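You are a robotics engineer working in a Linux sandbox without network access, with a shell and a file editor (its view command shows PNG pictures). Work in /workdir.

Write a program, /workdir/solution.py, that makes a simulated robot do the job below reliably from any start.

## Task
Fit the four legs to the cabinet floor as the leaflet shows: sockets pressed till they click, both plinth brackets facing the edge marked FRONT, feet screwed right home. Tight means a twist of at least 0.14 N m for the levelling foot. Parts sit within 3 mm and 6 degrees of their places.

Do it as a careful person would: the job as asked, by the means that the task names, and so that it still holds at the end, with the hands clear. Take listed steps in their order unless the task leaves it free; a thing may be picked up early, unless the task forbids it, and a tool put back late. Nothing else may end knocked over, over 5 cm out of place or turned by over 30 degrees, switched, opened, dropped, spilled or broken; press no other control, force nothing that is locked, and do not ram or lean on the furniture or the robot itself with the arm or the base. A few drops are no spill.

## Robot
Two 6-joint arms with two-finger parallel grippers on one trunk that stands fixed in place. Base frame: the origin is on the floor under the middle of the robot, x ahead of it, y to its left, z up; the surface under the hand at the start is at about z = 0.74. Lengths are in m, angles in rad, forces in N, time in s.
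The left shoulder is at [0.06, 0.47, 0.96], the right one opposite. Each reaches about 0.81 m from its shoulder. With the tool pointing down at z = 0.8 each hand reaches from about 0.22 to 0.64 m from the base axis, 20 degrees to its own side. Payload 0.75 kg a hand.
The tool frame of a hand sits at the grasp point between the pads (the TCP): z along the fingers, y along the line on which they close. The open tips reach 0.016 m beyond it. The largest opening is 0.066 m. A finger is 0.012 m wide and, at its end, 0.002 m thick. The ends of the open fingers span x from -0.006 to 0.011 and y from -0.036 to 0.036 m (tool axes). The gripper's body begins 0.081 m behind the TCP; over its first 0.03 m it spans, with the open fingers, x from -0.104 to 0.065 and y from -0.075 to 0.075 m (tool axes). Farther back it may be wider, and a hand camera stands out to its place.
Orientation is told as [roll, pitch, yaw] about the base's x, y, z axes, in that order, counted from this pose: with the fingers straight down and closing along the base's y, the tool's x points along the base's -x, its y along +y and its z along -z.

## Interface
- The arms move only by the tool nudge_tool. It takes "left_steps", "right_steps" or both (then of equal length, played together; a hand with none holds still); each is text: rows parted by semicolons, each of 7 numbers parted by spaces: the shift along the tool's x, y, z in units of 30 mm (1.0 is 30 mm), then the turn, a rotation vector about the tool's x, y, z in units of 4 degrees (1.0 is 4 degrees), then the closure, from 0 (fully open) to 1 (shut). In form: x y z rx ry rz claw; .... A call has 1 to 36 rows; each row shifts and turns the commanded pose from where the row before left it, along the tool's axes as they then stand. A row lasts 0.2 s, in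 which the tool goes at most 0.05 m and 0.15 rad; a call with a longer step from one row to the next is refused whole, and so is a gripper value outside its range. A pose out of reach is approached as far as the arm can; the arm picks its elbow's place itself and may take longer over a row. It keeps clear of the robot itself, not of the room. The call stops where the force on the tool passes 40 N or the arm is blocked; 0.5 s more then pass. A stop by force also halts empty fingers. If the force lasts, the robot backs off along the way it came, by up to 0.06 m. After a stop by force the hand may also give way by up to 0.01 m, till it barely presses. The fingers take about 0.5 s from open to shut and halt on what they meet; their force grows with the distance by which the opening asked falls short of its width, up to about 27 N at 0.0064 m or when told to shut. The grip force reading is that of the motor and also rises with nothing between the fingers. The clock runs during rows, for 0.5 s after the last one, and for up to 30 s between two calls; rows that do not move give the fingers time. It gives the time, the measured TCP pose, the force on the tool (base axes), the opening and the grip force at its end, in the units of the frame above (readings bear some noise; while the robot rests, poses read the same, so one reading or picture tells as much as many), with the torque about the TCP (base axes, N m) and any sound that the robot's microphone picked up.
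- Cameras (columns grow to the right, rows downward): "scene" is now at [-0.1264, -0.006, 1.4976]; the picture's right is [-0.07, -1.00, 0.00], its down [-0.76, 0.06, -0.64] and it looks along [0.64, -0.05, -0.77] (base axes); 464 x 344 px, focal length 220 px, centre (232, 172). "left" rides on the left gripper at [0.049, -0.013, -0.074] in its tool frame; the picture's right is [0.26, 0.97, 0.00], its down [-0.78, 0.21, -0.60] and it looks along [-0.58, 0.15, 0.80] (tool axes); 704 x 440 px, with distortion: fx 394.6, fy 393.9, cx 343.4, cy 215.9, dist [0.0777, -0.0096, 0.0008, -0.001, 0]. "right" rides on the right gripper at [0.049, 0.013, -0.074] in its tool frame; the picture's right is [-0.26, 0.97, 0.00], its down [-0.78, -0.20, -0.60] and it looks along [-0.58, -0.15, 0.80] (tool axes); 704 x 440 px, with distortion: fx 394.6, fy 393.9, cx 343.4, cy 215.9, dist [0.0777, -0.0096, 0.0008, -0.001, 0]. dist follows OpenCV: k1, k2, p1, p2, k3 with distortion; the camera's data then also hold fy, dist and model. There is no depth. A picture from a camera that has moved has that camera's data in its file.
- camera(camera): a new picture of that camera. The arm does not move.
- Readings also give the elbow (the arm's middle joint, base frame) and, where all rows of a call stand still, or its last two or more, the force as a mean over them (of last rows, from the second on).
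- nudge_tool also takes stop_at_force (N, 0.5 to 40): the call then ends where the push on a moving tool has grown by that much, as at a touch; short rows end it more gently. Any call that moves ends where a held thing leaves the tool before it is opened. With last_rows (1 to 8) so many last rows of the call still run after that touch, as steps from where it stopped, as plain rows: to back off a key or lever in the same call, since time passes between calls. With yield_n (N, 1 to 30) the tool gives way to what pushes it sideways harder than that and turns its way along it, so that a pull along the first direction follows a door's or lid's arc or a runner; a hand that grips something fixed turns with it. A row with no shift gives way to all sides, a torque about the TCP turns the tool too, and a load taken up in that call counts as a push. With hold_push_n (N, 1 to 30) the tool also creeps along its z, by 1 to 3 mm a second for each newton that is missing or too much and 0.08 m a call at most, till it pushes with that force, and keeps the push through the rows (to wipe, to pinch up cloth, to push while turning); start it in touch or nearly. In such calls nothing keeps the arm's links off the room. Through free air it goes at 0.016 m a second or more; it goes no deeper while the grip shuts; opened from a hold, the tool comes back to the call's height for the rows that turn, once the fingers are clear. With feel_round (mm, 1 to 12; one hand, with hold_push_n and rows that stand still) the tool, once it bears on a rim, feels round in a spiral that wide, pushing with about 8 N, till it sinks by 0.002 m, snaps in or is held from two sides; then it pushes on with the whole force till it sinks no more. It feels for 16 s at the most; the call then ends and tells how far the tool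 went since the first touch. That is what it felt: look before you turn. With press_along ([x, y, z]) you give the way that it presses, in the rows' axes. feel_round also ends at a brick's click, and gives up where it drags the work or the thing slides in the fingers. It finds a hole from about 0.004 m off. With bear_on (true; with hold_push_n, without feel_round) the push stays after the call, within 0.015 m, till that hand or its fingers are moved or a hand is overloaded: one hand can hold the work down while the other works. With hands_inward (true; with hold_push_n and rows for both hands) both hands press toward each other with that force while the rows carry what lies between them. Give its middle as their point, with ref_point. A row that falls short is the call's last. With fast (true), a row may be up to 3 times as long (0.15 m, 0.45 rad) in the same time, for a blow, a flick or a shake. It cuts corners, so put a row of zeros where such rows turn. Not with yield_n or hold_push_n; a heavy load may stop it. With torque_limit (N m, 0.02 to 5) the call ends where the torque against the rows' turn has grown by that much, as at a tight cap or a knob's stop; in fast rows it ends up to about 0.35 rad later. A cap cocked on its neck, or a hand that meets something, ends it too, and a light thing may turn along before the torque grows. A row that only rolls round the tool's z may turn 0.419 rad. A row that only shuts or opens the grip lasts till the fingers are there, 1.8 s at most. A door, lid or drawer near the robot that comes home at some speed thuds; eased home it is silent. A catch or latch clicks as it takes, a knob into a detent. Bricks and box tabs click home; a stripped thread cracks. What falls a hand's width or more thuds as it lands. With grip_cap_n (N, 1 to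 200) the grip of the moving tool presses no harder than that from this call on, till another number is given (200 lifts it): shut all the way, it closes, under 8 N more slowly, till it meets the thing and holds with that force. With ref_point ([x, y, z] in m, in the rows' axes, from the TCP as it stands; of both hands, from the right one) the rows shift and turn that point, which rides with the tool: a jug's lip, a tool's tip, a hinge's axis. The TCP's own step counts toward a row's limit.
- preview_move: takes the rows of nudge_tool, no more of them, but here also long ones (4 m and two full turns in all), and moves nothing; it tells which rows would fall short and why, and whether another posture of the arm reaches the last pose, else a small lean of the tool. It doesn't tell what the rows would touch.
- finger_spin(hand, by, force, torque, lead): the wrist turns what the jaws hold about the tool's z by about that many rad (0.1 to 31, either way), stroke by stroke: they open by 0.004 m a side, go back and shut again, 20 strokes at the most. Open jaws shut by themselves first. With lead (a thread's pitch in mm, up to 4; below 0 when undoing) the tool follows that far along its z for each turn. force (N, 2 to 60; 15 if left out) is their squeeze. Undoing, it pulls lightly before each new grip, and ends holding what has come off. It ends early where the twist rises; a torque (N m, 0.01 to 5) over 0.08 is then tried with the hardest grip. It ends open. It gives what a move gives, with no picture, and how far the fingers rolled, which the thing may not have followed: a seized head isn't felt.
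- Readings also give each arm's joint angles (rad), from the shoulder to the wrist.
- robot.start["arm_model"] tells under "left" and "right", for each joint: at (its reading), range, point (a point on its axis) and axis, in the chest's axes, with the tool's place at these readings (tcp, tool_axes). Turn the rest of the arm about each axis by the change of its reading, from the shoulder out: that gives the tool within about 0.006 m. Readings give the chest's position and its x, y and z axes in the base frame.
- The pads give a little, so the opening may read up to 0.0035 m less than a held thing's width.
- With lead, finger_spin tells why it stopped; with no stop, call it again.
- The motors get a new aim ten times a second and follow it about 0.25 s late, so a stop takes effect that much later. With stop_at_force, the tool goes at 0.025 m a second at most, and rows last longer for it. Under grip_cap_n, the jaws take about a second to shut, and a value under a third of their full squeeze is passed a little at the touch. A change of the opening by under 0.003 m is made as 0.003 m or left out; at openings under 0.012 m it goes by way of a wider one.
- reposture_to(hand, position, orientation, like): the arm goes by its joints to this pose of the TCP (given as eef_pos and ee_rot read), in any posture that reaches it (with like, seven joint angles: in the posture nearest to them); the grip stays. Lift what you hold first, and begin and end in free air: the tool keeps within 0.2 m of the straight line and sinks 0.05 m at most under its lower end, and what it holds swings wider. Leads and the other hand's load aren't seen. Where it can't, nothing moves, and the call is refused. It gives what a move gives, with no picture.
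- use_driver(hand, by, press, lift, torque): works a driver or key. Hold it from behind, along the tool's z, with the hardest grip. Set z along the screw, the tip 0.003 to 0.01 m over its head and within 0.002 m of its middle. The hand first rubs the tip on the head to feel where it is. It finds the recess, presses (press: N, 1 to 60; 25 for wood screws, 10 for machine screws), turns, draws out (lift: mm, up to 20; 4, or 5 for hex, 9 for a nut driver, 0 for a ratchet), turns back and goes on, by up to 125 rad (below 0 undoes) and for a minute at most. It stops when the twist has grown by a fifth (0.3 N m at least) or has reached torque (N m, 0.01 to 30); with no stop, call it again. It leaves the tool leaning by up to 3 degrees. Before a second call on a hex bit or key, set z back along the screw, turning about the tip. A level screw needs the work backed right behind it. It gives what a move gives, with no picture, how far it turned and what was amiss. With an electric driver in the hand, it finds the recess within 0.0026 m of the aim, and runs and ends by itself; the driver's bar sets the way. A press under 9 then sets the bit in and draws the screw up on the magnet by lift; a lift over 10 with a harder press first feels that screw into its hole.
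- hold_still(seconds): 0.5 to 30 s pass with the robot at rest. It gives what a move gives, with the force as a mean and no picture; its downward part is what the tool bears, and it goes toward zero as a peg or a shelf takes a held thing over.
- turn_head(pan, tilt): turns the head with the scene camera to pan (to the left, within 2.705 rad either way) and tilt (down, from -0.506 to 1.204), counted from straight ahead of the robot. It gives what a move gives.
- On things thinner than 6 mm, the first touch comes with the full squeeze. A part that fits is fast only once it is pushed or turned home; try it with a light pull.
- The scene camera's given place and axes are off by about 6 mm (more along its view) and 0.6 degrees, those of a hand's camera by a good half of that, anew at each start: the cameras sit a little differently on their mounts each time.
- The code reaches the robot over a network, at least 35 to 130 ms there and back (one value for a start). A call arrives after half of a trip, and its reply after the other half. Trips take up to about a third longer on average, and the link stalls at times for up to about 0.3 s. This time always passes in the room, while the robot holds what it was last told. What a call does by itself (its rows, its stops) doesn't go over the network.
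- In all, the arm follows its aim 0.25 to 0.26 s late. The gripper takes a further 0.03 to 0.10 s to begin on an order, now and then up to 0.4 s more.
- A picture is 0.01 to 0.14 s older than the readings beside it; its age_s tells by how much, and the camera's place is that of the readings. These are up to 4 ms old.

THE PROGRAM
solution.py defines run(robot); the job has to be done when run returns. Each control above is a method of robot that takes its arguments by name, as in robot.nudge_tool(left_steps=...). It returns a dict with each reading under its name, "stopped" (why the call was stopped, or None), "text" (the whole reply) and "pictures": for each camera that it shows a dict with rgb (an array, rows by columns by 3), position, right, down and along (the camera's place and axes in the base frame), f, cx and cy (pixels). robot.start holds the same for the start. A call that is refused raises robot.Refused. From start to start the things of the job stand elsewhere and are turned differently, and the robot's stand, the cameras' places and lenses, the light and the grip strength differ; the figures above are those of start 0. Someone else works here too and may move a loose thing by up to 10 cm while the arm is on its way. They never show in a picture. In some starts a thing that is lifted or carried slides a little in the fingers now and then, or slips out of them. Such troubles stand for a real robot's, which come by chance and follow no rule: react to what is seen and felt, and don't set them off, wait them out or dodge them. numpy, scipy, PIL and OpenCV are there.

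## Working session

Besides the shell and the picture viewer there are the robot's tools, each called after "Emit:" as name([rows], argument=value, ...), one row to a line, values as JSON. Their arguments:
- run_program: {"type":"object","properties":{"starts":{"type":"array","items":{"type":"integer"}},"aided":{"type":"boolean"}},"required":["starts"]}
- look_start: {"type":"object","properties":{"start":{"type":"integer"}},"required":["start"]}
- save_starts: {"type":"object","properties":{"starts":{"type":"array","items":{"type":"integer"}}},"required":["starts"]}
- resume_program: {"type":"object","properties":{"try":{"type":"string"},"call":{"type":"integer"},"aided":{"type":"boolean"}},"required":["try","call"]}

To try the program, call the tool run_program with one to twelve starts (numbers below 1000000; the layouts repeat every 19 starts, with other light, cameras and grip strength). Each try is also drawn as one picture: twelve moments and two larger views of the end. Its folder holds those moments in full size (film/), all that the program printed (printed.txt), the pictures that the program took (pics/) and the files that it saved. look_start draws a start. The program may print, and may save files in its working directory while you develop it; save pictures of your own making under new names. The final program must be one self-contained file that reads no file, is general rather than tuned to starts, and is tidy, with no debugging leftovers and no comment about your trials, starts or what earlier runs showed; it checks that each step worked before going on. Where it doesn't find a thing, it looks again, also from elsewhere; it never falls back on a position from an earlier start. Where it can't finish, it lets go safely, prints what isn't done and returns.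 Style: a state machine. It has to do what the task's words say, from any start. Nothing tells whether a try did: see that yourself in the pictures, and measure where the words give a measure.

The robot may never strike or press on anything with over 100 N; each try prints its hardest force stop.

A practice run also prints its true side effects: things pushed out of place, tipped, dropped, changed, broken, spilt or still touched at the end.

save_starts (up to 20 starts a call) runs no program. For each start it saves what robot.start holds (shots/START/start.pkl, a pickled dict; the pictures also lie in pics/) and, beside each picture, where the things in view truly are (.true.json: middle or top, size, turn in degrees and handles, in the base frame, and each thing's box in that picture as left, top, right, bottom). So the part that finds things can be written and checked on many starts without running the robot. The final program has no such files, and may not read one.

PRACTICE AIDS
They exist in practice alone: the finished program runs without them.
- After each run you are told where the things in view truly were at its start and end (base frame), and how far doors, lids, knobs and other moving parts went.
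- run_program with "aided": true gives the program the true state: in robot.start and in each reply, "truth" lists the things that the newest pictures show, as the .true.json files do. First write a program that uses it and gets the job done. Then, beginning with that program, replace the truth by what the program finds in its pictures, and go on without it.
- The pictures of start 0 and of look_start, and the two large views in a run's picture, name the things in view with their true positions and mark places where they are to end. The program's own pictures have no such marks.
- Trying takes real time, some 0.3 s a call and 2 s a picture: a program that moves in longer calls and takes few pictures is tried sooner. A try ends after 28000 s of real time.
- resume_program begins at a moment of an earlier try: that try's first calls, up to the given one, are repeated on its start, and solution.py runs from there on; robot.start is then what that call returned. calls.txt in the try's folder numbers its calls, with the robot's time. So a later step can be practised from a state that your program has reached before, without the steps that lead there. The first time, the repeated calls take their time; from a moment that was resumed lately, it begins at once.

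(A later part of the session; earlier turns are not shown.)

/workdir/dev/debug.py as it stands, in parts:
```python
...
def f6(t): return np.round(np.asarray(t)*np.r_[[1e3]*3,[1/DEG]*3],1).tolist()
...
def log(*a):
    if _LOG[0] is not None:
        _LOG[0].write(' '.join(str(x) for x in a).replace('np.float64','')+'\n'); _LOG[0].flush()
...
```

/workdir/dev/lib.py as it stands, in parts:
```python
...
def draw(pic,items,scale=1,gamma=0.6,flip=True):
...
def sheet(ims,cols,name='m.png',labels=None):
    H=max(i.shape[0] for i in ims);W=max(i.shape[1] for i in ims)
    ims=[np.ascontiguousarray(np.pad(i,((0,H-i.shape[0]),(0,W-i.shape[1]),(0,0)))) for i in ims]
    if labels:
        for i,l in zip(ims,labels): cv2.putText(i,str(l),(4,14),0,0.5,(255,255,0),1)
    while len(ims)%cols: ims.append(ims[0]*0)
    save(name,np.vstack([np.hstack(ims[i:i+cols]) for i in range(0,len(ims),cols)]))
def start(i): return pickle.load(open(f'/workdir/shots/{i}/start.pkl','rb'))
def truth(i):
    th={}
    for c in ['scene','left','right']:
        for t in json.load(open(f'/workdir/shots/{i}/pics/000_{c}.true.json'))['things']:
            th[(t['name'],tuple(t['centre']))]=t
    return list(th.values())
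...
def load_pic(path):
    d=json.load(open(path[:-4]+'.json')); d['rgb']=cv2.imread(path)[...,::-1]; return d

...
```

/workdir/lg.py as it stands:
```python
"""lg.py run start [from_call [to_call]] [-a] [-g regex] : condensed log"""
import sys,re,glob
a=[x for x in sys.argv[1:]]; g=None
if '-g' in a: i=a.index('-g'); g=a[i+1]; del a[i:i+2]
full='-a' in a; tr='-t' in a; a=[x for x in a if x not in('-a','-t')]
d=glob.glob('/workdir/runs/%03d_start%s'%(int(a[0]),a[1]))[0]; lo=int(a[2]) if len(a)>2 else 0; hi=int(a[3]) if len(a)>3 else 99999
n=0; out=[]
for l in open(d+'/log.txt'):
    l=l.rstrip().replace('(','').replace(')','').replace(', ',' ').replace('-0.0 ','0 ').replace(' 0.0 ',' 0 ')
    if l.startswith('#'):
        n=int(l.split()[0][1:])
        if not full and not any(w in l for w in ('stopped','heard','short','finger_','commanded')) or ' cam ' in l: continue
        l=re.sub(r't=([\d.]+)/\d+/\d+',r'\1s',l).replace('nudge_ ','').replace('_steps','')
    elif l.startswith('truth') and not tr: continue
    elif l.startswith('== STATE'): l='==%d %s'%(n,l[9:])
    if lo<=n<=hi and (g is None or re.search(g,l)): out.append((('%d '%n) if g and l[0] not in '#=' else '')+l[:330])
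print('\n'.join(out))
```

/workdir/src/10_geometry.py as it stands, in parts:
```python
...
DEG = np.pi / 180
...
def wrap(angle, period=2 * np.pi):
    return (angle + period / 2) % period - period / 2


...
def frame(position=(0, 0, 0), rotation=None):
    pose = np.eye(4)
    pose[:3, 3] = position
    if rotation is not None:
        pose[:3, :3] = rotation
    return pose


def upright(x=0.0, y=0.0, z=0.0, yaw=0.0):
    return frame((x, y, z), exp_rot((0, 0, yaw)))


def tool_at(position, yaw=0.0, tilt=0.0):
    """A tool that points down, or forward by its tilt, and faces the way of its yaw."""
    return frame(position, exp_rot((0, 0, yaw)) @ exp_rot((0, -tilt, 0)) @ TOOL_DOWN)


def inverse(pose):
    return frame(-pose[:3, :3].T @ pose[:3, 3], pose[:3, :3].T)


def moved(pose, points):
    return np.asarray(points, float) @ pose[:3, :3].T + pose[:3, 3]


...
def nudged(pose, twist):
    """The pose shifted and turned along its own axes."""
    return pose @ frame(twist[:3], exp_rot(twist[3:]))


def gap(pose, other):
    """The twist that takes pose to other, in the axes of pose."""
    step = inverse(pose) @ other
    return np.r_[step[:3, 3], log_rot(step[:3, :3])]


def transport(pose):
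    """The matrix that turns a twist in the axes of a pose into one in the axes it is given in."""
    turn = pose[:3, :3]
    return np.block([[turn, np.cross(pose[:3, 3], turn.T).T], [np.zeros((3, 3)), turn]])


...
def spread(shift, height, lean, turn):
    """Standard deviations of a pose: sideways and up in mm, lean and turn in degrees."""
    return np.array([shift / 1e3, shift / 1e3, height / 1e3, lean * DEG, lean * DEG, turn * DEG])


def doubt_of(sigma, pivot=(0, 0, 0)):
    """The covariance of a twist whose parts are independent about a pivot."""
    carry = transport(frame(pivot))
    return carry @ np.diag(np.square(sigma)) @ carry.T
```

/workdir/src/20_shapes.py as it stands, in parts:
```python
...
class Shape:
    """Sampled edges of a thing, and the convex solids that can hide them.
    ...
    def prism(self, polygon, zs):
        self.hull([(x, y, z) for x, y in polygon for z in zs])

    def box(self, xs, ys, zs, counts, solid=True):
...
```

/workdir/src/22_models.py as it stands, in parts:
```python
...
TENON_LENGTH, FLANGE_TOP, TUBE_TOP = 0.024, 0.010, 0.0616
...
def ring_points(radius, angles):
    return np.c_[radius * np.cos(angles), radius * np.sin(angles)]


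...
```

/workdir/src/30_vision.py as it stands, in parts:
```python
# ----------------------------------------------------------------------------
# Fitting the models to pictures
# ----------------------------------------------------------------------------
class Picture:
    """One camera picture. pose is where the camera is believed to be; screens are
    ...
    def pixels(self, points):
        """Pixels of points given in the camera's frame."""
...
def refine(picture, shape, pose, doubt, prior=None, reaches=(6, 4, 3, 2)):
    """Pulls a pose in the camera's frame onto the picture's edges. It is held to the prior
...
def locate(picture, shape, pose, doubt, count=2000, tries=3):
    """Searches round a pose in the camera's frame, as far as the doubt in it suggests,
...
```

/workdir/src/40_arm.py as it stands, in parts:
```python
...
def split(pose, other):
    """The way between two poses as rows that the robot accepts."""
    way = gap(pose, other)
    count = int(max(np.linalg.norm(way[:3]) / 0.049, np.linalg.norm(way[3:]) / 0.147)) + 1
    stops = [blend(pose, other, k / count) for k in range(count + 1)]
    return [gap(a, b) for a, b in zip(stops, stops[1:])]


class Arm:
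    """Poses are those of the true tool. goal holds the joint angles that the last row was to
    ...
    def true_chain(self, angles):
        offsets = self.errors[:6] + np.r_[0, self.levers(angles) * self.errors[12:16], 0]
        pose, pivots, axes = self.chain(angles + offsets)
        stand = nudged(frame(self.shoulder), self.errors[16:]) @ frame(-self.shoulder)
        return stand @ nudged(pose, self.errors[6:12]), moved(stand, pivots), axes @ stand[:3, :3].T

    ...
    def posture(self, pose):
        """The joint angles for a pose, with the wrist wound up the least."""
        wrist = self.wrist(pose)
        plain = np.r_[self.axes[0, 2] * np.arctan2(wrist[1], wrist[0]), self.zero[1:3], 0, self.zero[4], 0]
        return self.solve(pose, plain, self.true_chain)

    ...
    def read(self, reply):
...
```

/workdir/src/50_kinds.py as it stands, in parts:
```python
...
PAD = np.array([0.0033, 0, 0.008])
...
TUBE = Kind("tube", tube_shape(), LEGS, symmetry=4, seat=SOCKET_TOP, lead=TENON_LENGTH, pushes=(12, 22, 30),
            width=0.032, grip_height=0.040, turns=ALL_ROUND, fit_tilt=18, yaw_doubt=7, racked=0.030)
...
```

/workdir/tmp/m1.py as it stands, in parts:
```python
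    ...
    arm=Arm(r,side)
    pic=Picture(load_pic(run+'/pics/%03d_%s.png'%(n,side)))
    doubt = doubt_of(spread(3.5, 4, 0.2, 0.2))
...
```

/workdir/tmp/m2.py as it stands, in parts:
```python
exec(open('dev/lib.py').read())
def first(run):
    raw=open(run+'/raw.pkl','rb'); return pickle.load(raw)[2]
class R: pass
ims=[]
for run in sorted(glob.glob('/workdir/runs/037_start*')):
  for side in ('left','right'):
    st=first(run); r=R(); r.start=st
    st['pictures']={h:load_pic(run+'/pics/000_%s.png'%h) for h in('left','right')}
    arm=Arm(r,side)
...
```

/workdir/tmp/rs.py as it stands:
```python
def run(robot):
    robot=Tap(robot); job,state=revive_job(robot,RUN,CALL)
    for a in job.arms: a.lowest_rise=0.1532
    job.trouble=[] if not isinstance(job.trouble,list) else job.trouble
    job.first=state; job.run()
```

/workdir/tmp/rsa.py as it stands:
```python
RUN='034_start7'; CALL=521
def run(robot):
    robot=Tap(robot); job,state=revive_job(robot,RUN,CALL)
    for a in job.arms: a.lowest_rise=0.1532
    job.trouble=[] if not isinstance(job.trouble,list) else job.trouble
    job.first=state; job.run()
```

```bash
cd /workdir && cat > tmp/h1.py <<'EOF'
exec(open('dev/lib.py').read())
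import re
def first(run):
    raw=open(run+'/raw.pkl','rb'); return pickle.load(raw)[2]
class R: pass
items=[]
for run in sorted(glob.glob('/workdir/runs/037_start*')):
    if run.endswith('27'): continue
    n=0; side=None; tilt=0; seen=set(); arms={}
    for l in open(run+'/log.txt'):
        if l.startswith('#'):
            n=int(l.split()[0][1:])
            if ' cam ' in l: side=l.split('camera=')[1].split()[0]
        if l.startswith('mount'):
            sd=l.split()[1]; v=np.array(eval(l[l.index('['):]))/np.r_[[1e3]*3,[1/DEG]*3]
            st=first(run); r=R(); r.start=st; st['pictures']={h:load_pic(run+'/pics/000_%s.png'%h) for h in('left','right')}
            a=Arm(r,sd); arms[sd]=nudged(a.drawn_mount,v)
        if l.startswith('chosen tube'): tilt=int(l.split()[-1]); pick=n
        if l.startswith('held tube') and n not in seen:
            seen.add(n); pic=Picture(load_pic(run+'/pics/%03d_%s.png'%(n,side)))
            grip=tool_at(TUBE.centre,0,tilt*DEG)@frame(-PAD)
            pads=transport(grip@frame(PAD)); sigma=np.r_[4e-3,0.7e-3,4e-3,1*DEG,5*DEG,0.5*DEG]
            fit=locate(pic,TUBE.shape,inverse(arms[side])@inverse(grip),pads@np.diag(sigma**2)@pads.T,3000)
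            items.append((run[-2:],pick,n,side,tilt,fit.pose,fit.match))
pickle.dump(items,open('tmp/held_tubes.pkl','wb')); print(len(items))
EOF
time python3 tmp/h1.py
cat > tmp/h2.py <<'EOF'
exec(open('dev/lib.py').read())
items=pickle.load(open('tmp/held_tubes.pkl','rb'))
def tenon_shape():
    shape=Shape('black')
    shape.box((-0.012, 0.012), (-0.012, 0.012), (0.001 - TENON_LENGTH, -0.001), (24, 24, 24))
    shape.prism(ring_points(0.0205, np.arange(32) * np.pi / 16),(-0.001,0.01))
    return shape
TENON=tenon_shape()
def scan(pic,pose):
    out=[]
    for yaw in np.arange(-45,45,3):
        p=pose@upright(yaw=yaw*DEG)
        f=refine(pic,TENON,p,doubt_of(spread(0.4,0.4,0.1,0.5)),reaches=(3,2))
        out.append((yaw,f.match,f.support,f.pose))
    return out
ims=[];labels=[];last=None
for s,pick,n,side,tilt,pose,m in items:
    pic=Picture(load_pic('/workdir/runs/037_start%s/pics/%03d_%s.png'%(s,n,side)))
    out=scan(pic,pose); b=max(out,key=lambda o:o[2]*o[1])
    far=max(o[2]*o[1] for o in out if abs(wrap(o[0]-b[0],90))>10)
    if (s,pick)!=last: print(); print(s,pick,side[0],tilt,end=' ')
    last=(s,pick)
    print('| %3d %.2f %2d r%.2f'%(b[0],b[1],b[2],far/max(b[1]*b[2],1e-6)),end=' ')
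    if len(ims)<40 and s in('25','26'):
        im=draw(pic,[(TENON,b[3])],scale=2); c=(pic.size-pic.pixels(moved(pose,(0,0,-0.012))))*2
        x=int(np.clip(c[0]-120,0,1408-240)); ims.append(im[-150:,x:x+240]); labels.append('%s %d t%d %d'%(s,n,tilt,b[0]))
sheet(ims,6,labels=labels)
EOF
python3 tmp/h2.py
```

```text
Traceback (most recent call last):
  File "/workdir/tmp/h1.py", line 20, in <module>
    seen.add(n); pic=Picture(load_pic(run+'/pics/%03d_%s.png'%(n,side)))
                             ~~~~~~~~^^^^^^^^^^^^^^^^^^^^^^^^^^^^^^^^^^
  File "<string>", line 59, in load_pic
FileNotFoundError: [Errno 2] No such file or directory: '/workdir/runs/037_start25/pics/230_right.json'

real	0m1.198s
user	0m0.976s
sys	0m0.190s
Traceback (most recent call last):
  File "/workdir/tmp/h2.py", line 2, in <module>
    items=pickle.load(open('tmp/held_tubes.pkl','rb'))
                      ~~~~^^^^^^^^^^^^^^^^^^^^^^^^^^^
FileNotFoundError: [Errno 2] No such file or directory: 'tmp/held_tubes.pkl'
```

View /workdir/tmp/m.png

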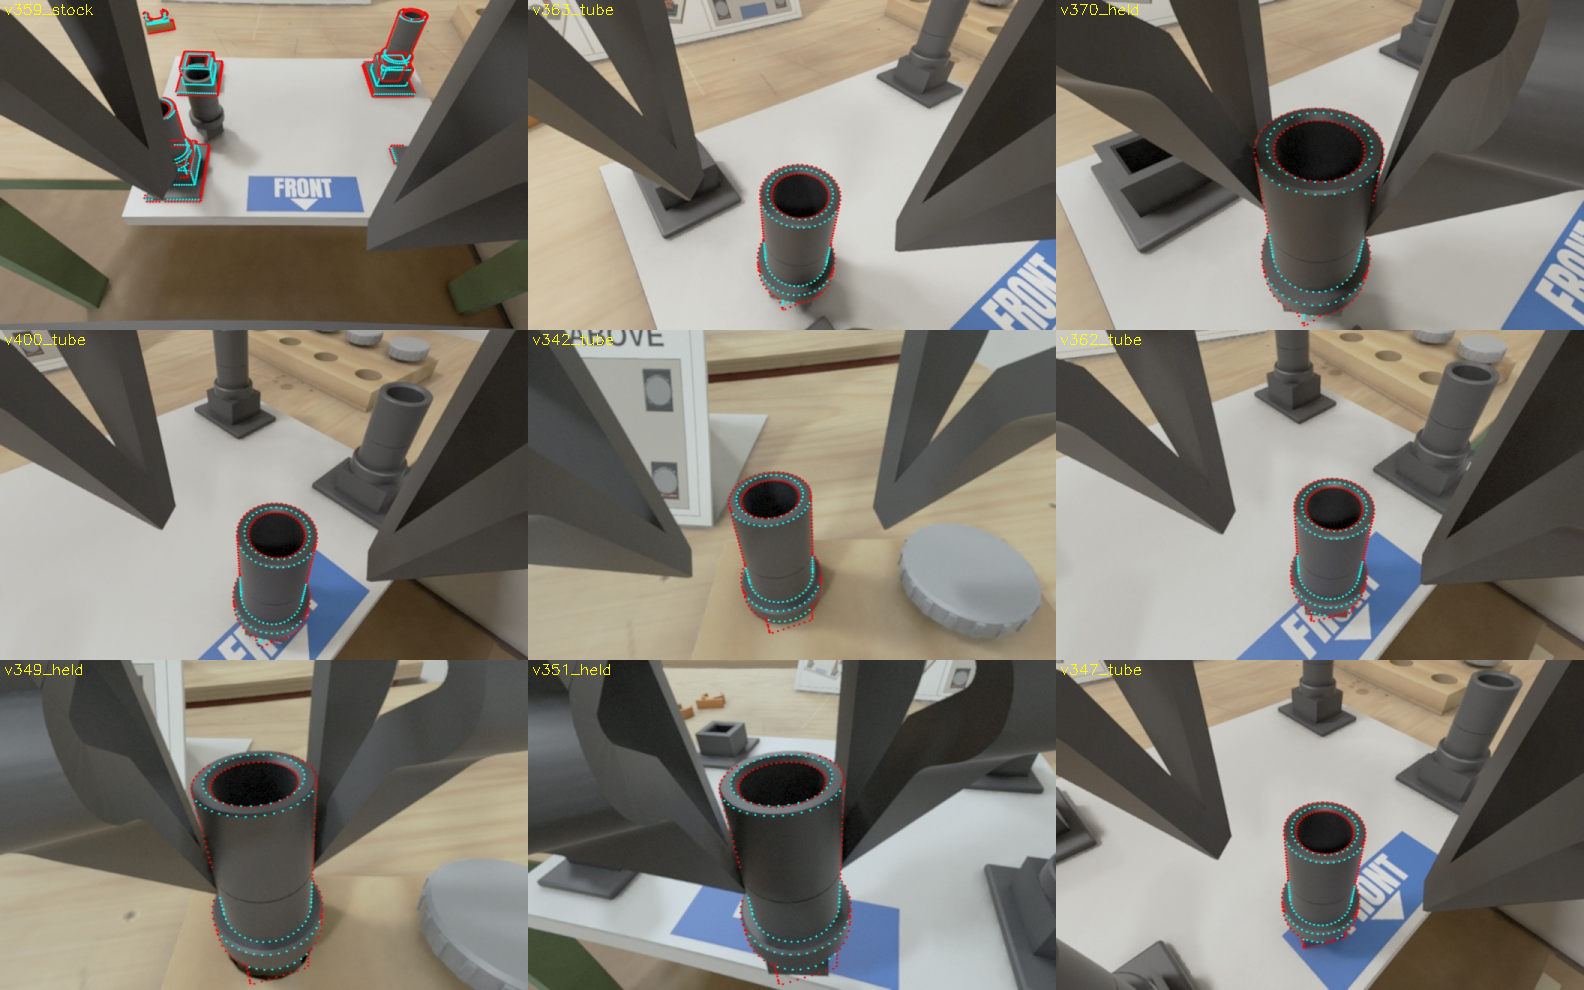

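```bash
cd /workdir && ls runs/037_start25/pics/*.png | sed 's/.*\///' | tr '\n' ' ' | cut -c1-900; ls runs/037_start25/pics/*.png | wc -l; python3 lg.py 37 25 -a | wc -l; grep -c " cam " runs/037_start25/log.txt; grep -n "held tube" -B1 runs/037_start25/log.txt | head -8 | cut -c1-150
```

```text
000_left.png 000_right.png 000_scene.png 003_scene.png 005_left.png 006_left.png 009_left.png 011_left.png 013_left.png 016_left.png 020_right.png 021_right.png 023_right.png 025_right.png 028_right.png 030_right.png 034_left.png 037_left.png 040_left.png 042_left.png 046_right.png 049_right.png 051_right.png 054_left.png 062_left.png 064_left.png 084_left.png 087_left.png 093_left.png 096_left.png 108_right.png 116_right.png 118_right.png 147_right.png 150_left.png 158_right.png 174_left.png 180_left.png 182_left.png 204_left.png 207_left.png 214_left.png 216_left.png 228_right.png 234_right.png 236_right.png 253_right.png 256_right.png 264_right.png 266_right.png 284_right.png 287_right.png 295_right.png 297_right.png 319_right.png 321_right.png 327_right.png 329_right.png 341_left.png 347_left.png 349_left.png 366_left.png 370_right.png 376_right.png 378_right.png 390_left.png 396_lef
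111
1422
108
442-#228 cam camera=right 
443:held tube 0.82 197 [-0.0, -0.4, -1.3, -0.1, -0.2, 0.6] 0.0308
--
448-#230 cam camera=right 
449:held tube 0.72 175 [0.0, -0.0, -0.1, -0.1, 0.0, -0.2] 0.0308
--
506-#257 cam camera=right 
507:held tube 0.76 186 [-0.4, -0.1, -1.2, 0.5, 0.3, 0.8] 0.0308
```

```bash
cd /workdir && cat >> dev/lib.py <<'EOF'
def pic_of(run,n):
    """The picture of the Tap's call n."""
    cams=[int(l.split()[0][1:]) for l in open(run+'/log.txt') if l.startswith('#') and ' cam ' in l]
    files=sorted((f for f in glob.glob(run+'/pics/*.png') if not os.path.basename(f).startswith('000_')),key=lambda f:int(os.path.basename(f).split('_')[0]))
    return Picture(load_pic(files[len(files)-len(cams)+cams.index(n)]))
EOF
sed -i "s#pic=Picture(load_pic(run+'/pics/%03d_%s.png'%(n,side)))#pic=pic_of(run,n)#" tmp/h1.py; sed -i "s#pic=Picture(load_pic('/workdir/runs/037_start%s/pics/%03d_%s.png'%(s,n,side)))#pic=pic_of('/workdir/runs/037_start'+s,n)#" tmp/h2.py; python3 tmp/h1.py && python3 tmp/h2.py | cut -c1-150
```

```text
153

25 218 r 0 | -45 0.96 10 r0.14 |  30 0.61  8 r0.16 
25 247 r 8 | -42 0.90 21 r0.12 | -42 0.92 21 r0.01 
25 279 r 15 | -42 0.44  8 r0.72 | -36 0.81 25 r0.14 
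25 297 l 0 | -27 0.73  8 r0.02 | -45 0.06  1 r0.25 
25 324 r 22 | -45 0.00  0 r0.00 | -45 0.00  0 r0.00 
25 343 l 8 |  33 0.90 23 r0.17 |  27 0.95 21 r0.01 
26 242 r 0 | -45 0.81 11 r0.17 |  21 0.64  8 r0.86 
26 270 r 8 | -27 0.83 23 r0.08 | -30 0.93 25 r0.01 
26 295 r 8 |   0 0.20  7 r0.43 | -24 0.94 34 r0.00 
26 312 l 0 | -45 0.96 10 r0.13 | -39 0.54  6 r0.00 
26 339 r 15 | -27 0.24 13 r0.73 | -18 0.94 55 r0.04 
26 359 l 8 |  15 0.95 26 r0.19 |  12 0.93 27 r0.02 |  12 0.87 15 r0.09 |  15 0.95 36 r0.05 |  18 0.79 40 r0.15 |  18 0.92 47 r0.08 
28 218 r 0 | -45 0.00  0 r0.00 | -45 0.00  0 r0.00 
28 245 r 8 | -45 0.00  0 r0.00 | -45 0.00  0 r0.00 
28 270 r 8 | -45 0.00  0 r0.00 | -45 0.00  0 r0.00 
28 288 l 0 | -45 0.89 14 r0.23 |   6 0.69  8 r0.47 
28 314 r 22 | -45 0.00  0 r0.00 | -45 0.00  0 r0.00 
28 332 l 0 |  30 1.00 15 r0.05 |  30 0.99 15 r0.02 
29 227 r 0 |  15 0.64  5 r0.70 |  39 0.28  3 r0.11 
29 253 r 8 | -30 0.97 20 r0.01 | -30 0.99 20 r0.02 
29 281 r 8 | -15 0.53 15 r0.10 | -15 0.93 28 r0.00 
29 300 l 0 | -45 0.91 10 r0.33 | -42 0.52  6 r0.00 
29 326 r 22 | -45 0.00  0 r0.00 | -45 0.00  0 r0.00 
29 344 l 8 |  30 0.97 20 r0.02 
29 361 l 8 |   9 0.92 24 r0.04 |  12 0.94 27 r0.02 | -45 0.00  0 r0.00 | -45 0.00  0 r0.00 
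29 398 l 8 |   9 0.73 18 r0.33 |   6 0.95 22 r0.01 | -45 0.00  0 r0.00 | -45 0.00  0 r0.00 
29 434 l 8 |  -6 0.94 21 r0.18 |  -6 0.95 21 r0.01 |   0 0.95 37 r0.04 | -27 0.47  4 r0.25 |  -6 0.99  7 r0.02 
29 491 l 8 |  -3 0.94 21 r0.23 |  -3 0.99 19 r0.22 | -45 0.00  0 r0.00 | -45 0.00  0 r0.00 
29 527 l 8 |   3 0.76 19 r0.02 
30 226 r 0 |   0 0.45  7 r0.49 | -39 0.99 14 r0.13 
30 259 r 8 | -15 0.52 24 r0.57 | -30 0.97 37 r0.02 
30 284 r 0 |  12 0.29  6 r0.49 | -18 0.32  4 r0.13 
30 302 l 0 | -45 0.92 11 r0.21 |  36 0.17  1 r0.46 
30 328 r 15 |  -9 0.61 12 r0.19 | -12 0.98 26 r0.03 
30 347 l 8 |  30 0.95 27 r0.02 |  30 0.97 27 r0.01 
31 215 r 0 | -45 0.93 11 r0.05 |  18 0.21  5 r0.29 
31 241 r 0 |  12 0.19  3 r0.00 |  18 0.31  4 r0.03 
31 270 r 0 |  12 0.53  5 r0.13 |  18 0.55  6 r0.91 
31 287 l 0 | -12 0.91 10 r0.00 | -15 0.92 10 r0.00 
31 313 r 8 | -15 0.49 13 r0.10 | -15 0.99 27 r0.18 
31 332 l 8 | -45 0.74  8 r0.03 | -45 0.95  6 r0.00 
32 223 r 0 | -30 0.99 12 r0.41 | -27 0.51  6 r0.13 
32 250 r 8 | -27 0.83 30 r0.05 | -30 0.93 33 r0.01 
32 280 r 8 | -15 0.57 27 r0.05 | -15 0.98 48 r0.03 
32 298 l 0 | -45 0.93 11 r0.01 |   3 0.83  6 r0.41 
32 324 r 22 |   9 0.28  2 r0.01 |  24 0.12  1 r0.00 
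32 342 l 8 |  30 0.97 23 r0.02 |  30 0.98 23 r0.02 
33 215 r 0 | -42 0.97  8 r0.00 |  18 0.62  6 r0.08 
33 245 r 8 | -27 0.89 23 r0.03 | -30 0.96 25 r0.01 
33 292 r 8 | -15 0.51 15 r0.11 | -15 0.94 29 r0.01 
33 311 l 0 | -45 0.94 12 r0.42 | -42 0.41  4 r0.04 
33 338 r 15 | -12 0.70 21 r0.05 | -15 0.99 37 r0.03 
33 357 l 8 |  30 0.96 27 r0.07 |  30 0.95 27 r0.01 
34 219 r 0 |  18 0.04  0 r0.62 |  42 0.19  2 r0.10 
34 246 r 8 | -30 0.97 20 r0.14 | -30 0.98 20 r0.01 
34 276 r 15 |   6 0.90  7 r0.00 |   6 0.90  7 r0.00 
34 294 l 0 | -45 0.00  0 r0.00 | -45 0.00  0 r0.00 
34 326 r 29 | -45 0.00  0 r0.00 | -45 0.00  0 r0.00 
34 345 l 8 | -45 0.00  0 r0.00 | -45 0.00  0 r0.00 
35 215 r 0 | -45 0.00  0 r0.00 | -45 0.00  0 r0.00 
35 241 r 8 | -45 0.00  0 r0.00 | -45 0.00  0 r0.00 
35 267 r 8 | -45 0.00  0 r0.00 | -45 0.00  0 r0.00 
35 284 l 0 | -42 0.86 10 r0.51 |   3 0.16  1 r0.31 
35 310 r 22 | -45 0.00  0 r0.00 | -45 0.00  0 r0.00 
35 328 l 8 |  30 0.97 24 r0.07 |  30 0.99 24 r0.01 
36 219 r 0 | -45 0.00  0 r0.00 | -45 0.00  0 r0.00 
36 245 r 8 | -30 0.92 19 r0.18 | -30 0.92 19 r0.01 
36 274 r 8 | -15 0.63 11 r0.00 | -15 0.48  9 r0.00 
36 293 l 0 |  42 0.91 12 r0.28 | -42 0.20  3 r0.36 
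36 319 r 22 | -45 0.00  0 r0.00 | -45 0.00  0 r0.00 
36 338 l 8 |  30 0.91 27 r0.02 |  30 0.94 27 r0.01 
```

View /workdir/tmp/m.png

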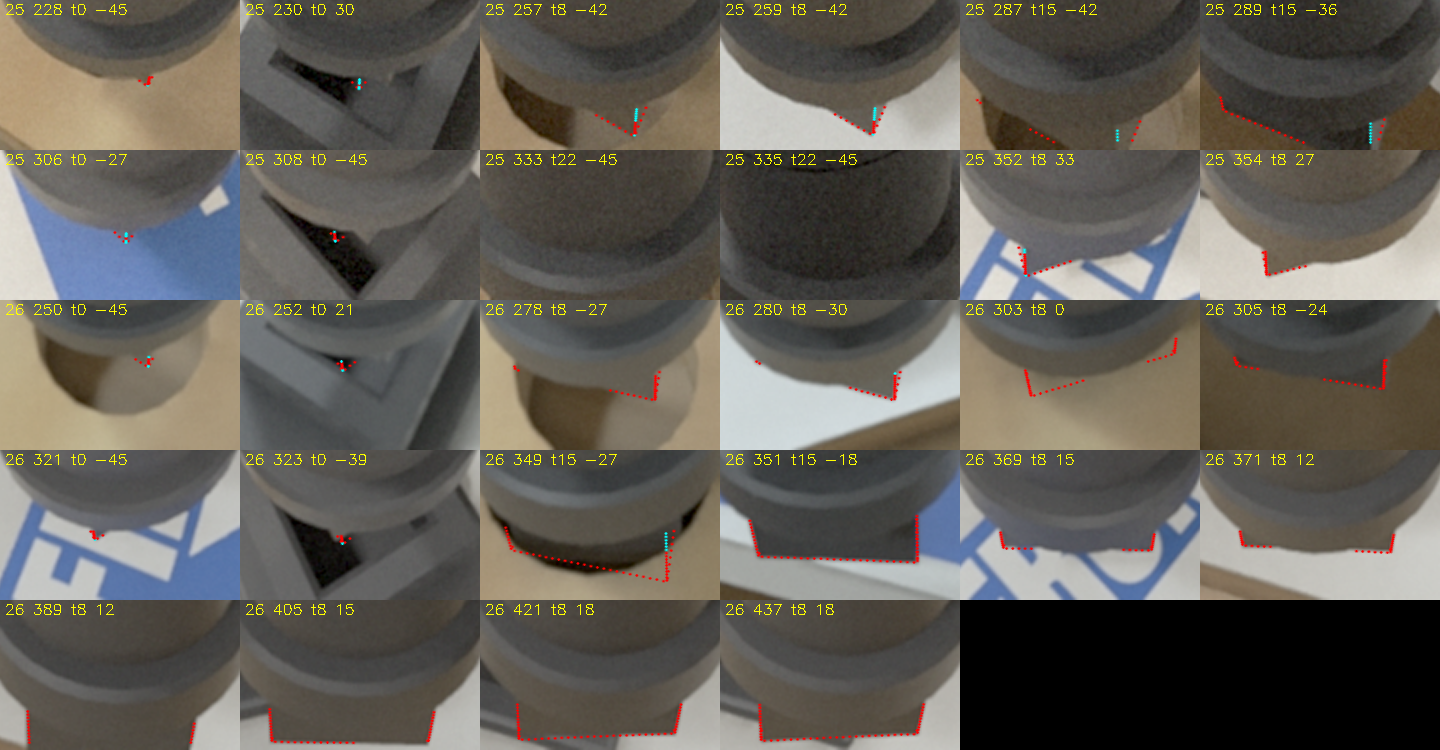

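```bash
cd /workdir && cat > tmp/j1.py <<'EOF'
exec(open('dev/lib.py').read())
class R: pass
r=R(); r.start=start(3)
for side in('left','right'):
    a=Arm(r,side); print(side,'limits',a.limits.round(2).tolist(),'zero',a.zero,'span',a.span,'hand',a.hand_length); print(a.axes.round(2).tolist())
for t in truth(3): 
    if 'rack' in t['name'] or 'floor' in t['name']: print({k:v for k,v in t.items() if k not in('box',)})
a=Arm(r,'left')
for pos,yaw,tilt in(((0.4,0.2,0.8),0,0),((0.4,0.2,0.8),90,45),((0.4,0.2,0.8),-90,45),((0.4,0.2,0.8),-130,45),((0.4,0.2,0.8),50,45),((0.4,0.2,0.8),0,-30),((0.4,0.2,0.8),-38,30)):
    T=tool_at(pos,yaw*DEG,tilt*DEG); q=a.posture(T); print(yaw,tilt,(q/DEG).round(),f6(gap(T,a.true_chain(q)[0])))
EOF
python3 tmp/j1.py; python3 lg.py 37 36 -g 'left the tool|SETB|stock foot' | tail -4 | cut -c1-200; python3 lg.py 37 29 185 197 | cut -c1-200
```

```text
left limits [[-3.05, -1.82, 0.03, -3.05, -1.83, -3.05], [3.05, 1.22, 3.11, 3.05, 2.2, 3.05]] zero [1.0451 0.1978 1.3059 0.0021 1.6596 1.0409] span 0.6058935065307682 hand 0.19974631410867136
[[0.0, 0.0, -1.0], [0.86, 0.5, 0.0], [0.86, 0.5, 0.0], [-0.5, 0.86, -0.07], [0.87, 0.5, -0.0], [0.01, -0.02, 1.0]]
right limits [[-3.05, -1.82, 0.03, -3.05, -1.83, -3.05], [3.05, 1.22, 3.11, 3.05, 2.2, 3.05]] zero [ 0.8891  0.1937  1.372  -0.0009  1.597   0.8837] span 0.6058417527030853 hand 0.19974336034021253
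[[0.0, 0.0, 1.0], [-0.78, 0.63, 0.0], [-0.78, 0.63, 0.0], [0.63, 0.78, 0.0], [-0.78, 0.63, -0.0], [-0.01, -0.02, -1.0]]
{'name': 'cabinet floor', 'centre': [0.55, -0.008, 0.749], 'size': [0.364, 0.28, 0.018], 'yaw': -75.0, 'tilt': 0, 'foot_top_z': [0.74, 0.758]}
{'name': 'plinth bracket', 'centre': [0.687, 0.281, 0.748], 'size': [0.048, 0.047, 0.016], 'yaw': -58.0, 'tilt': 0, 'foot_top_z': [0.74, 0.756]}
{'name': 'plinth bracket', 'centre': [0.7, 0.374, 0.748], 'size': [0.048, 0.047, 0.016], 'yaw': -141.0, 'tilt': 0, 'foot_top_z': [0.74, 0.756]}
{'name': 'leg rack', 'centre': [0.565, -0.328, 0.754], 'size': [0.16, 0.29, 0.028], 'yaw': -91.0, 'tilt': 0, 'foot_top_z': [0.74, 0.768]}
0 0 [38. 30. 99.  0. 51. 38.] [0.0, 0.0, 0.0, 0.0, -0.0, 0.0]
90 45 [ 50.  53.  68. -27.  96. 146.] [-0.0, -0.0, -0.0, 0.0, 0.0, 0.0]
-90 45 [  21.   29.  117.   75.   43. -131.] [0.0, -0.0, 0.0, -0.0, 0.0, 0.0]
-130 45 [  21.   41.   92.   45.   72. -134.] [-0.0, -0.0, 0.0, -0.0, -0.0, -0.0]
50 45 [ 57.  40.  94. -46.  69. 133.] [-0.0, 0.0, 0.0, 0.0, -0.0, 0.0]
0 -30 [32. 46. 74. 15. 86. 27.] [0.0, 0.0, 0.0, -0.0, -0.0, 0.0]
-38 30 [ 39.  21. 124.  -3.   5.   4.] [-0.0, 0.0, -0.0, 0.0, 0.0, 0.0]
40 stock foot True 0.92 134 [0.672 -0.43 0.7746 0 0.0]
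#731 1221.2s left=12 [0.3722 0.0172 0.8907] [1.4 -1.3 0.1] 0 stopped in row 4 left hand: the held thing left the tool; the commanded pose is now the measured one
731 SETBACK a foot slipped out
734 stock foot False 0.81 124 [0.358 0.0039 0.7856 0 0.0]
confirm socket 0.86 200 [-3.5 -1.1 -1.0 -0.2 0.5 -0.1]
line_up 0 [ 0.4  0.  -0.5] 0.32
line_up 1 [1.1 1.  1.6] 0.43
close_on [-1.2 -1.1 -1.5 0.4 -0.1 0.1]
held socket 0.88 157 [2.9 0.1 -0.5 -0.2 0.4 -0.3] 0.039
==191 carry socket right None
place 0.7 1 -1 [0.085 -0.135 0 180.0 0.0]
lookout 7.0 0 0.089
#192 295.0s right=21 [0.3323 0.0098 0.8381] [1.0 0.4 -1.2] 0 stopped in row 4 right hand: the held thing left the tool; the commanded pose is now the measured one
==192 recover socket right 1 -1
SETBACK a socket slipped out
==193 search socket right 1 -1
stock socket False 0.84 196 [0.3255 0.0069 0.7687 94.5 0.0]
rack yaw -4.1 24
==196 choose socket right 1 -1
chosen socket right 0.9 [0.3255 0.0069 0.7687 94.5 0.0] tilt 8
==196 pick socket right 1 -1
```

```bash
cd /workdir && python3 lg.py 37 26 625 700 | grep -v -E "line_up|lookout|sight" | cut -c1-170 | head -40; python3 lg.py 37 33 | grep -B8 -A12 "SETBACK" | grep -v -E "line_up|lookout|sight"| cut -c1-150
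```

```text
held foot 0.78 107 [0.0 0 -0.1 -0.1 -0.1 -0.0] 0.0499
==626 insert foot right 1 -1
height [-2.8 -2.2 -9.6 -0.1 1.2 -0.1] [2.3 1.7 0. ] 2
height [0.3 1.0 0.7 0.1 -0.4 -0.1] [3.7 2.6 5.4] 2
==637 screw_in foot right 1 -1
close_on [-1.7 0.5 -0.3 -0.1 0 0.0]
close_on [-1.0 0.7 -0.8 0 -0.2 0.0]
close_on [-1.2 1.5 0.4 -0.1 -0.1 -0.2]
==664 inspect foot right 1 -1
side foot 0.79 108 [-1.5 1.6 0.5 0 -0.2 0.0]
SETBACK a foot is not right home
==666 choose foot right 1 -1
==666 screw_in foot right 1 -1
close_on [-1.2 -0.1 -1.0 0 -0.3 0.0]
stroke 2.05 True [-0.4 1.1 -0.1 0.4 0.3 -125.4]
stroke 4.1 True [-1.1 -0.6 -2.3 -0.2 -0.1 -126.4]
stroke 4.1 True [0 0.3 -3.8 0 0.2 -125.6]
stroke 4.1 True [0.4 0.4 -2.5 0.2 0.4 -126.1]
stroke 4.1 True [0.4 -0.3 -1.3 -0.3 0.1 -125.9]
height [-1.3 -2.5 -1.4 0 0.2 -0.1] [ 0.2 -0.8 -1.5] 2
height [-1.7 -2.6 -6.4 0.1 0.4 -0.1] [-0.7 -0.8 -1.9] 2
height [-3.4 -3.5 -14.5 0 0.7 -0.1] [-1.7 -1.7  0.8] 2
height [1.4 1.1 3.4 -0.1 -0.5 -0.2] [ 2.   0.9 13.8] 2
height [1.6 1.1 3.1 -0.1 -0.5 -0.2] [ 3.1  0.4 23.2] 2
height [1.5 1.4 2.3 -0.2 -0.6 -0.3] [ 7.5  5.5 30.1] 2
==277 inspect tube right 1 -1
side tube 0.94 184 [0.9 -1.8 -3.1 0.1 0.4 0.0]
SETBACK a tube is not right home
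==279 choose tube right 1 -1
==279 press_home tube right 1 -1
close_on [-1.3 0.3 -1.3 -0.2 -0.2 -0.1]
height [0.9 0.1 -1.3 -0.1 -0.5 0.2] [ 4.4  3.4 16.7] 2
==290 inspect tube right 1 -1
side tube 0.93 184 [1.6 0 -2.4 0.2 0.7 -0.0]
==292 choose tube right 1 -1
```

```bash
cd /workdir && python3 - <<'EOF'
import glob,re,numpy as np
S={}
for f in sorted(glob.glob('runs/037_start*/log.txt')):
    if '27' in f: continue
    for l in open(f):
        l=l.replace('np.float64','')
        for tag in('side','confirm','held'):
            if l.startswith(tag+' '):
                w=l.split(); v=eval(l[l.index('['):l.index(']')+1]); S.setdefault((tag,w[1]),[]).append([float(w[2]),float(w[3])]+v)
for k in sorted(S):
    a=np.array(S[k]); print(k,len(a),'match',np.percentile(a[:,0],[0,5,50]).round(2),'sup',np.percentile(a[:,1],[0,5,50]).round(),'z',np.percentile(a[:,4],[0,5,50,95,100]).round(1),'xy',np.percentile(np.hypot(a[:,2],a[:,3]),[50,95,100]).round(1))
EOF
```

```text
('confirm', 'bracket') 39 match [0.62 0.67 0.78] sup [ 99. 110. 132.] z [-1.1 -0.8 -0.3  0.2  0.6] xy [ 0.9  2.4 10. ]
('confirm', 'foot') 249 match [0.   0.   0.77] sup [ 0.  0. 92.] z [-0.1  0.   1.2  2.6  3.7] xy [1.3 3.4 7.3]
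('confirm', 'socket') 72 match [0.03 0.57 0.86] sup [ 15. 162. 202.] z [-2.9 -2.1 -1.5 -0.8  0.1] xy [ 1.3  4.1 26.1]
('confirm', 'tube') 120 match [0.57 0.7  0.88] sup [ 70. 103. 191.] z [-3.1 -2.6 -1.6 -0.1  4.9] xy [1.2 3.2 9.9]
('held', 'bracket') 108 match [0.56 0.59 0.68] sup [72. 79. 95.] z [-1.2 -0.7 -0.1  0.4  1.2] xy [0.4 1.4 3.2]
('held', 'foot') 146 match [0.49 0.61 0.74] sup [ 59.  83. 102.] z [-5.5 -0.3  0.4  2.9  3.4] xy [0.2 1.2 2.9]
('held', 'socket') 143 match [0.53 0.58 0.84] sup [123. 132. 151.] z [-3.7 -1.5 -0.2  0.1  1.9] xy [0.2 1.4 3.5]
('held', 'tube') 204 match [0.4  0.58 0.7 ] sup [104. 144. 172.] z [-15.9  -2.1  -0.1   2.3   6. ] xy [ 0.3  3.1 10.7]
('side', 'bracket') 53 match [0.65 0.71 0.78] sup [61. 63. 78.] z [-1.9 -1.7 -1.1 -0.5 -0.4] xy [2.  2.6 3.1]
('side', 'foot') 41 match [0.79 0.8  0.85] sup [108. 119. 127.] z [0.2 0.4 0.8 1.1 1.2] xy [2.2 3.2 4.3]
('side', 'socket') 44 match [0.94 0.95 0.97] sup [190. 196. 214.] z [-2.6 -2.5 -2.  -1.5 -1.4] xy [2.4 3.  3.2]
('side', 'tube') 44 match [0.78 0.8  0.88] sup [163. 171. 186.] z [-3.9 -3.6 -2.4 -2.  -1.9] xy [1.9 3.1 3.8]
```

```bash
cd /workdir && for s in 25 26 28 30 31 32 33 34 35 36; do echo $s $(python3 lg.py 37 $s -a | grep "grip_cap_n=8" | awk '{print $NF}' | sort | uniq -c | awk '{printf "%s×%s ",$2,$1}'); done; python3 lg.py 37 26 637 664 -a | grep -A2 close_on | cut -c1-120; for s in 25 26 28 30 31 32 33 34 35 36; do python3 lg.py 37 $s -a | grep -A1 "^close_on" | grep "n=200" | awk '{print $NF}'; done | sort | uniq -c | awk '{printf "%s×%s ",$2,$1}'
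```

```text
25 0.0482×1 0.0487×1 0.0489×3 0.0491×3 0.0493×1 0.0496×1 0.0497×1 0.0498×4 0.0501×1 0.0503×1 0.0504×3 0.0505×1 0.0508×2 0.0517×1
26 0.0476×2 0.0478×2 0.0486×2 0.0489×1 0.0491×1 0.0494×3 0.0497×4 0.0499×1 0.0502×2 0.0504×3 0.0507×4 0.051×1 0.0512×1 0.0515×1 0.052×1
28 0.0477×1 0.0482×1 0.0484×1 0.0491×3 0.0493×2 0.0495×3 0.0497×1 0.0499×3 0.0502×1 0.0504×2 0.0506×6 0.0508×1
30 0.0484×1 0.0485×1 0.0488×1 0.049×3 0.0491×2 0.0494×1 0.0495×2 0.0497×1 0.0499×1 0.0501×2 0.0502×1 0.0503×1 0.0504×2 0.0506×2 0.0507×1 0.0508×1 0.0515×1
31 0.0476×1 0.0484×1 0.0488×3 0.0492×1 0.0496×5 0.05×3 0.0504×6 0.0508×1 0.0512×2 0.0516×1
32 0.0479×1 0.0482×2 0.0486×1 0.049×3 0.0493×1 0.0497×6 0.05×3 0.0504×4 0.0508×3 0.0515×1
33 0.0476×1 0.0483×1 0.0486×1 0.0488×2 0.049×1 0.0491×2 0.0493×1 0.0495×2 0.0496×3 0.0498×1 0.0502×1 0.0503×3 0.0505×1 0.0507×2 0.0512×1 0.0517×1
34 0.0483×1 0.0485×1 0.0486×2 0.0488×1 0.049×2 0.0492×2 0.0494×2 0.0496×1 0.0498×3 0.0502×1 0.0503×1 0.0505×2 0.0507×3 0.0513×1 0.0517×1
35 0.0479×2 0.0482×2 0.0486×1 0.049×3 0.0493×3 0.0497×5 0.05×2 0.0504×5 0.0508×1 0.0511×2
36 0.0475×1 0.0483×2 0.0484×1 0.0486×1 0.0487×2 0.0489×2 0.049×1 0.0492×2 0.0496×1 0.0498×4 0.05×1 0.0502×1 0.0505×1 0.0508×1 0.0509×1 0.051×1 0.0517×1 0.0519×1
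close_on [-1.7 0.5 -0.3 -0.1 0 0.0]
#644 1122.4s right=2 grip_cap_n=8 [0.5072 -0.1473 0.8635] [0.0 0.1 1.7] 0.0478
#645 1123.6s right=2 grip_cap_n=200 [0.5071 -0.1475 0.8635] [-2.6 -1.2 0.9] 0.0658
--
close_on [-1.0 0.7 -0.8 0 -0.2 0.0]
#653 1136.8s right=2 grip_cap_n=8 [0.5066 -0.1473 0.8631] [-1.1 -0.8 0.4] 0.0476
#654 1138.1s right=2 grip_cap_n=200 [0.5064 -0.1474 0.863] [-1.4 -0.5 0.4] 0.0658
--
close_on [-1.2 1.5 0.4 -0.1 -0.1 -0.2]
#662 1151.2s right=2 grip_cap_n=8 [0.5061 -0.1456 0.8633] [-0.5 -0.2 1.1] 0.0476
#663 1152.4s right=2 grip_cap_n=200 [0.5061 -0.1458 0.8632] [-0.7 -0.1 0.3] 0.0658
0.0299×7 0.03×8 0.0301×6 0.0302×3 0.0306×3 0.0307×4 0.0308×16 0.0309×7 0.031×7 0.0356×1 0.0388×8 0.0389×56 0.039×16 0.0395×4 0.0396×13 0.0397×2 0.0398×2 0.04×1 0.0402×1 0.0403×1 0.0407×6 0.0408×3 0.0499×10 0.05×17 0.0501×13 0.0502×1 0.0515×12 0.0516×2 0.0517×5 0.0534×1 0.057×1 0.0659×3 0.066×2 
```

```bash
cd /workdir; ls; wc -l src/*.py dev/*.py; cat build.py rs.sh
```

```text
build.py
dev
lg.py
mont.py
pics
rs.sh
runs
shots
solution.py
src
start0
tmp
    12 src/00_head.py
   118 src/10_geometry.py
    85 src/20_shapes.py
   124 src/22_models.py
   281 src/30_vision.py
   250 src/40_arm.py
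    65 src/45_survey.py
    73 src/50_kinds.py
   110 src/55_planner.py
   195 src/60_bench.py
   599 src/70_job.py
    76 dev/debug.py
    68 dev/lib.py
    40 dev/old.py
   113 dev/parts.py
    25 dev/sysid.py
    30 dev/u.py
    30 dev/x0.py
   151 dev/xp.py
  2445 total
"""build.py [dev|final] [extra file]"""
import sys, glob
mode=sys.argv[1]; parts=[]
for f in sorted(glob.glob('/workdir/src/[0-9]*.py')):
    lines=open(f).read().rstrip('\n').split('\n')
    if mode=='final': lines=[l for l in lines if not l.rstrip().endswith('#dbg')]
    parts.append('\n'.join(lines))
    if mode=='dev' and f.endswith('10_geometry.py'): parts.append(open('/workdir/dev/debug.py').read())
if len(sys.argv)>2: parts.append(open(sys.argv[2]).read())
text='\n\n\n'.join(parts)+'\n'
compile(text,'solution.py','exec'); open('/workdir/solution.py','w').write(text); print(mode,len(text.split('\n')),'lines')
rs () 
{ 
    ( echo "RUN='$1'; CALL=$2";
    cat tmp/rs.py ) > tmp/rsa.py;
    python3 build.py dev tmp/rsa.py
}
```

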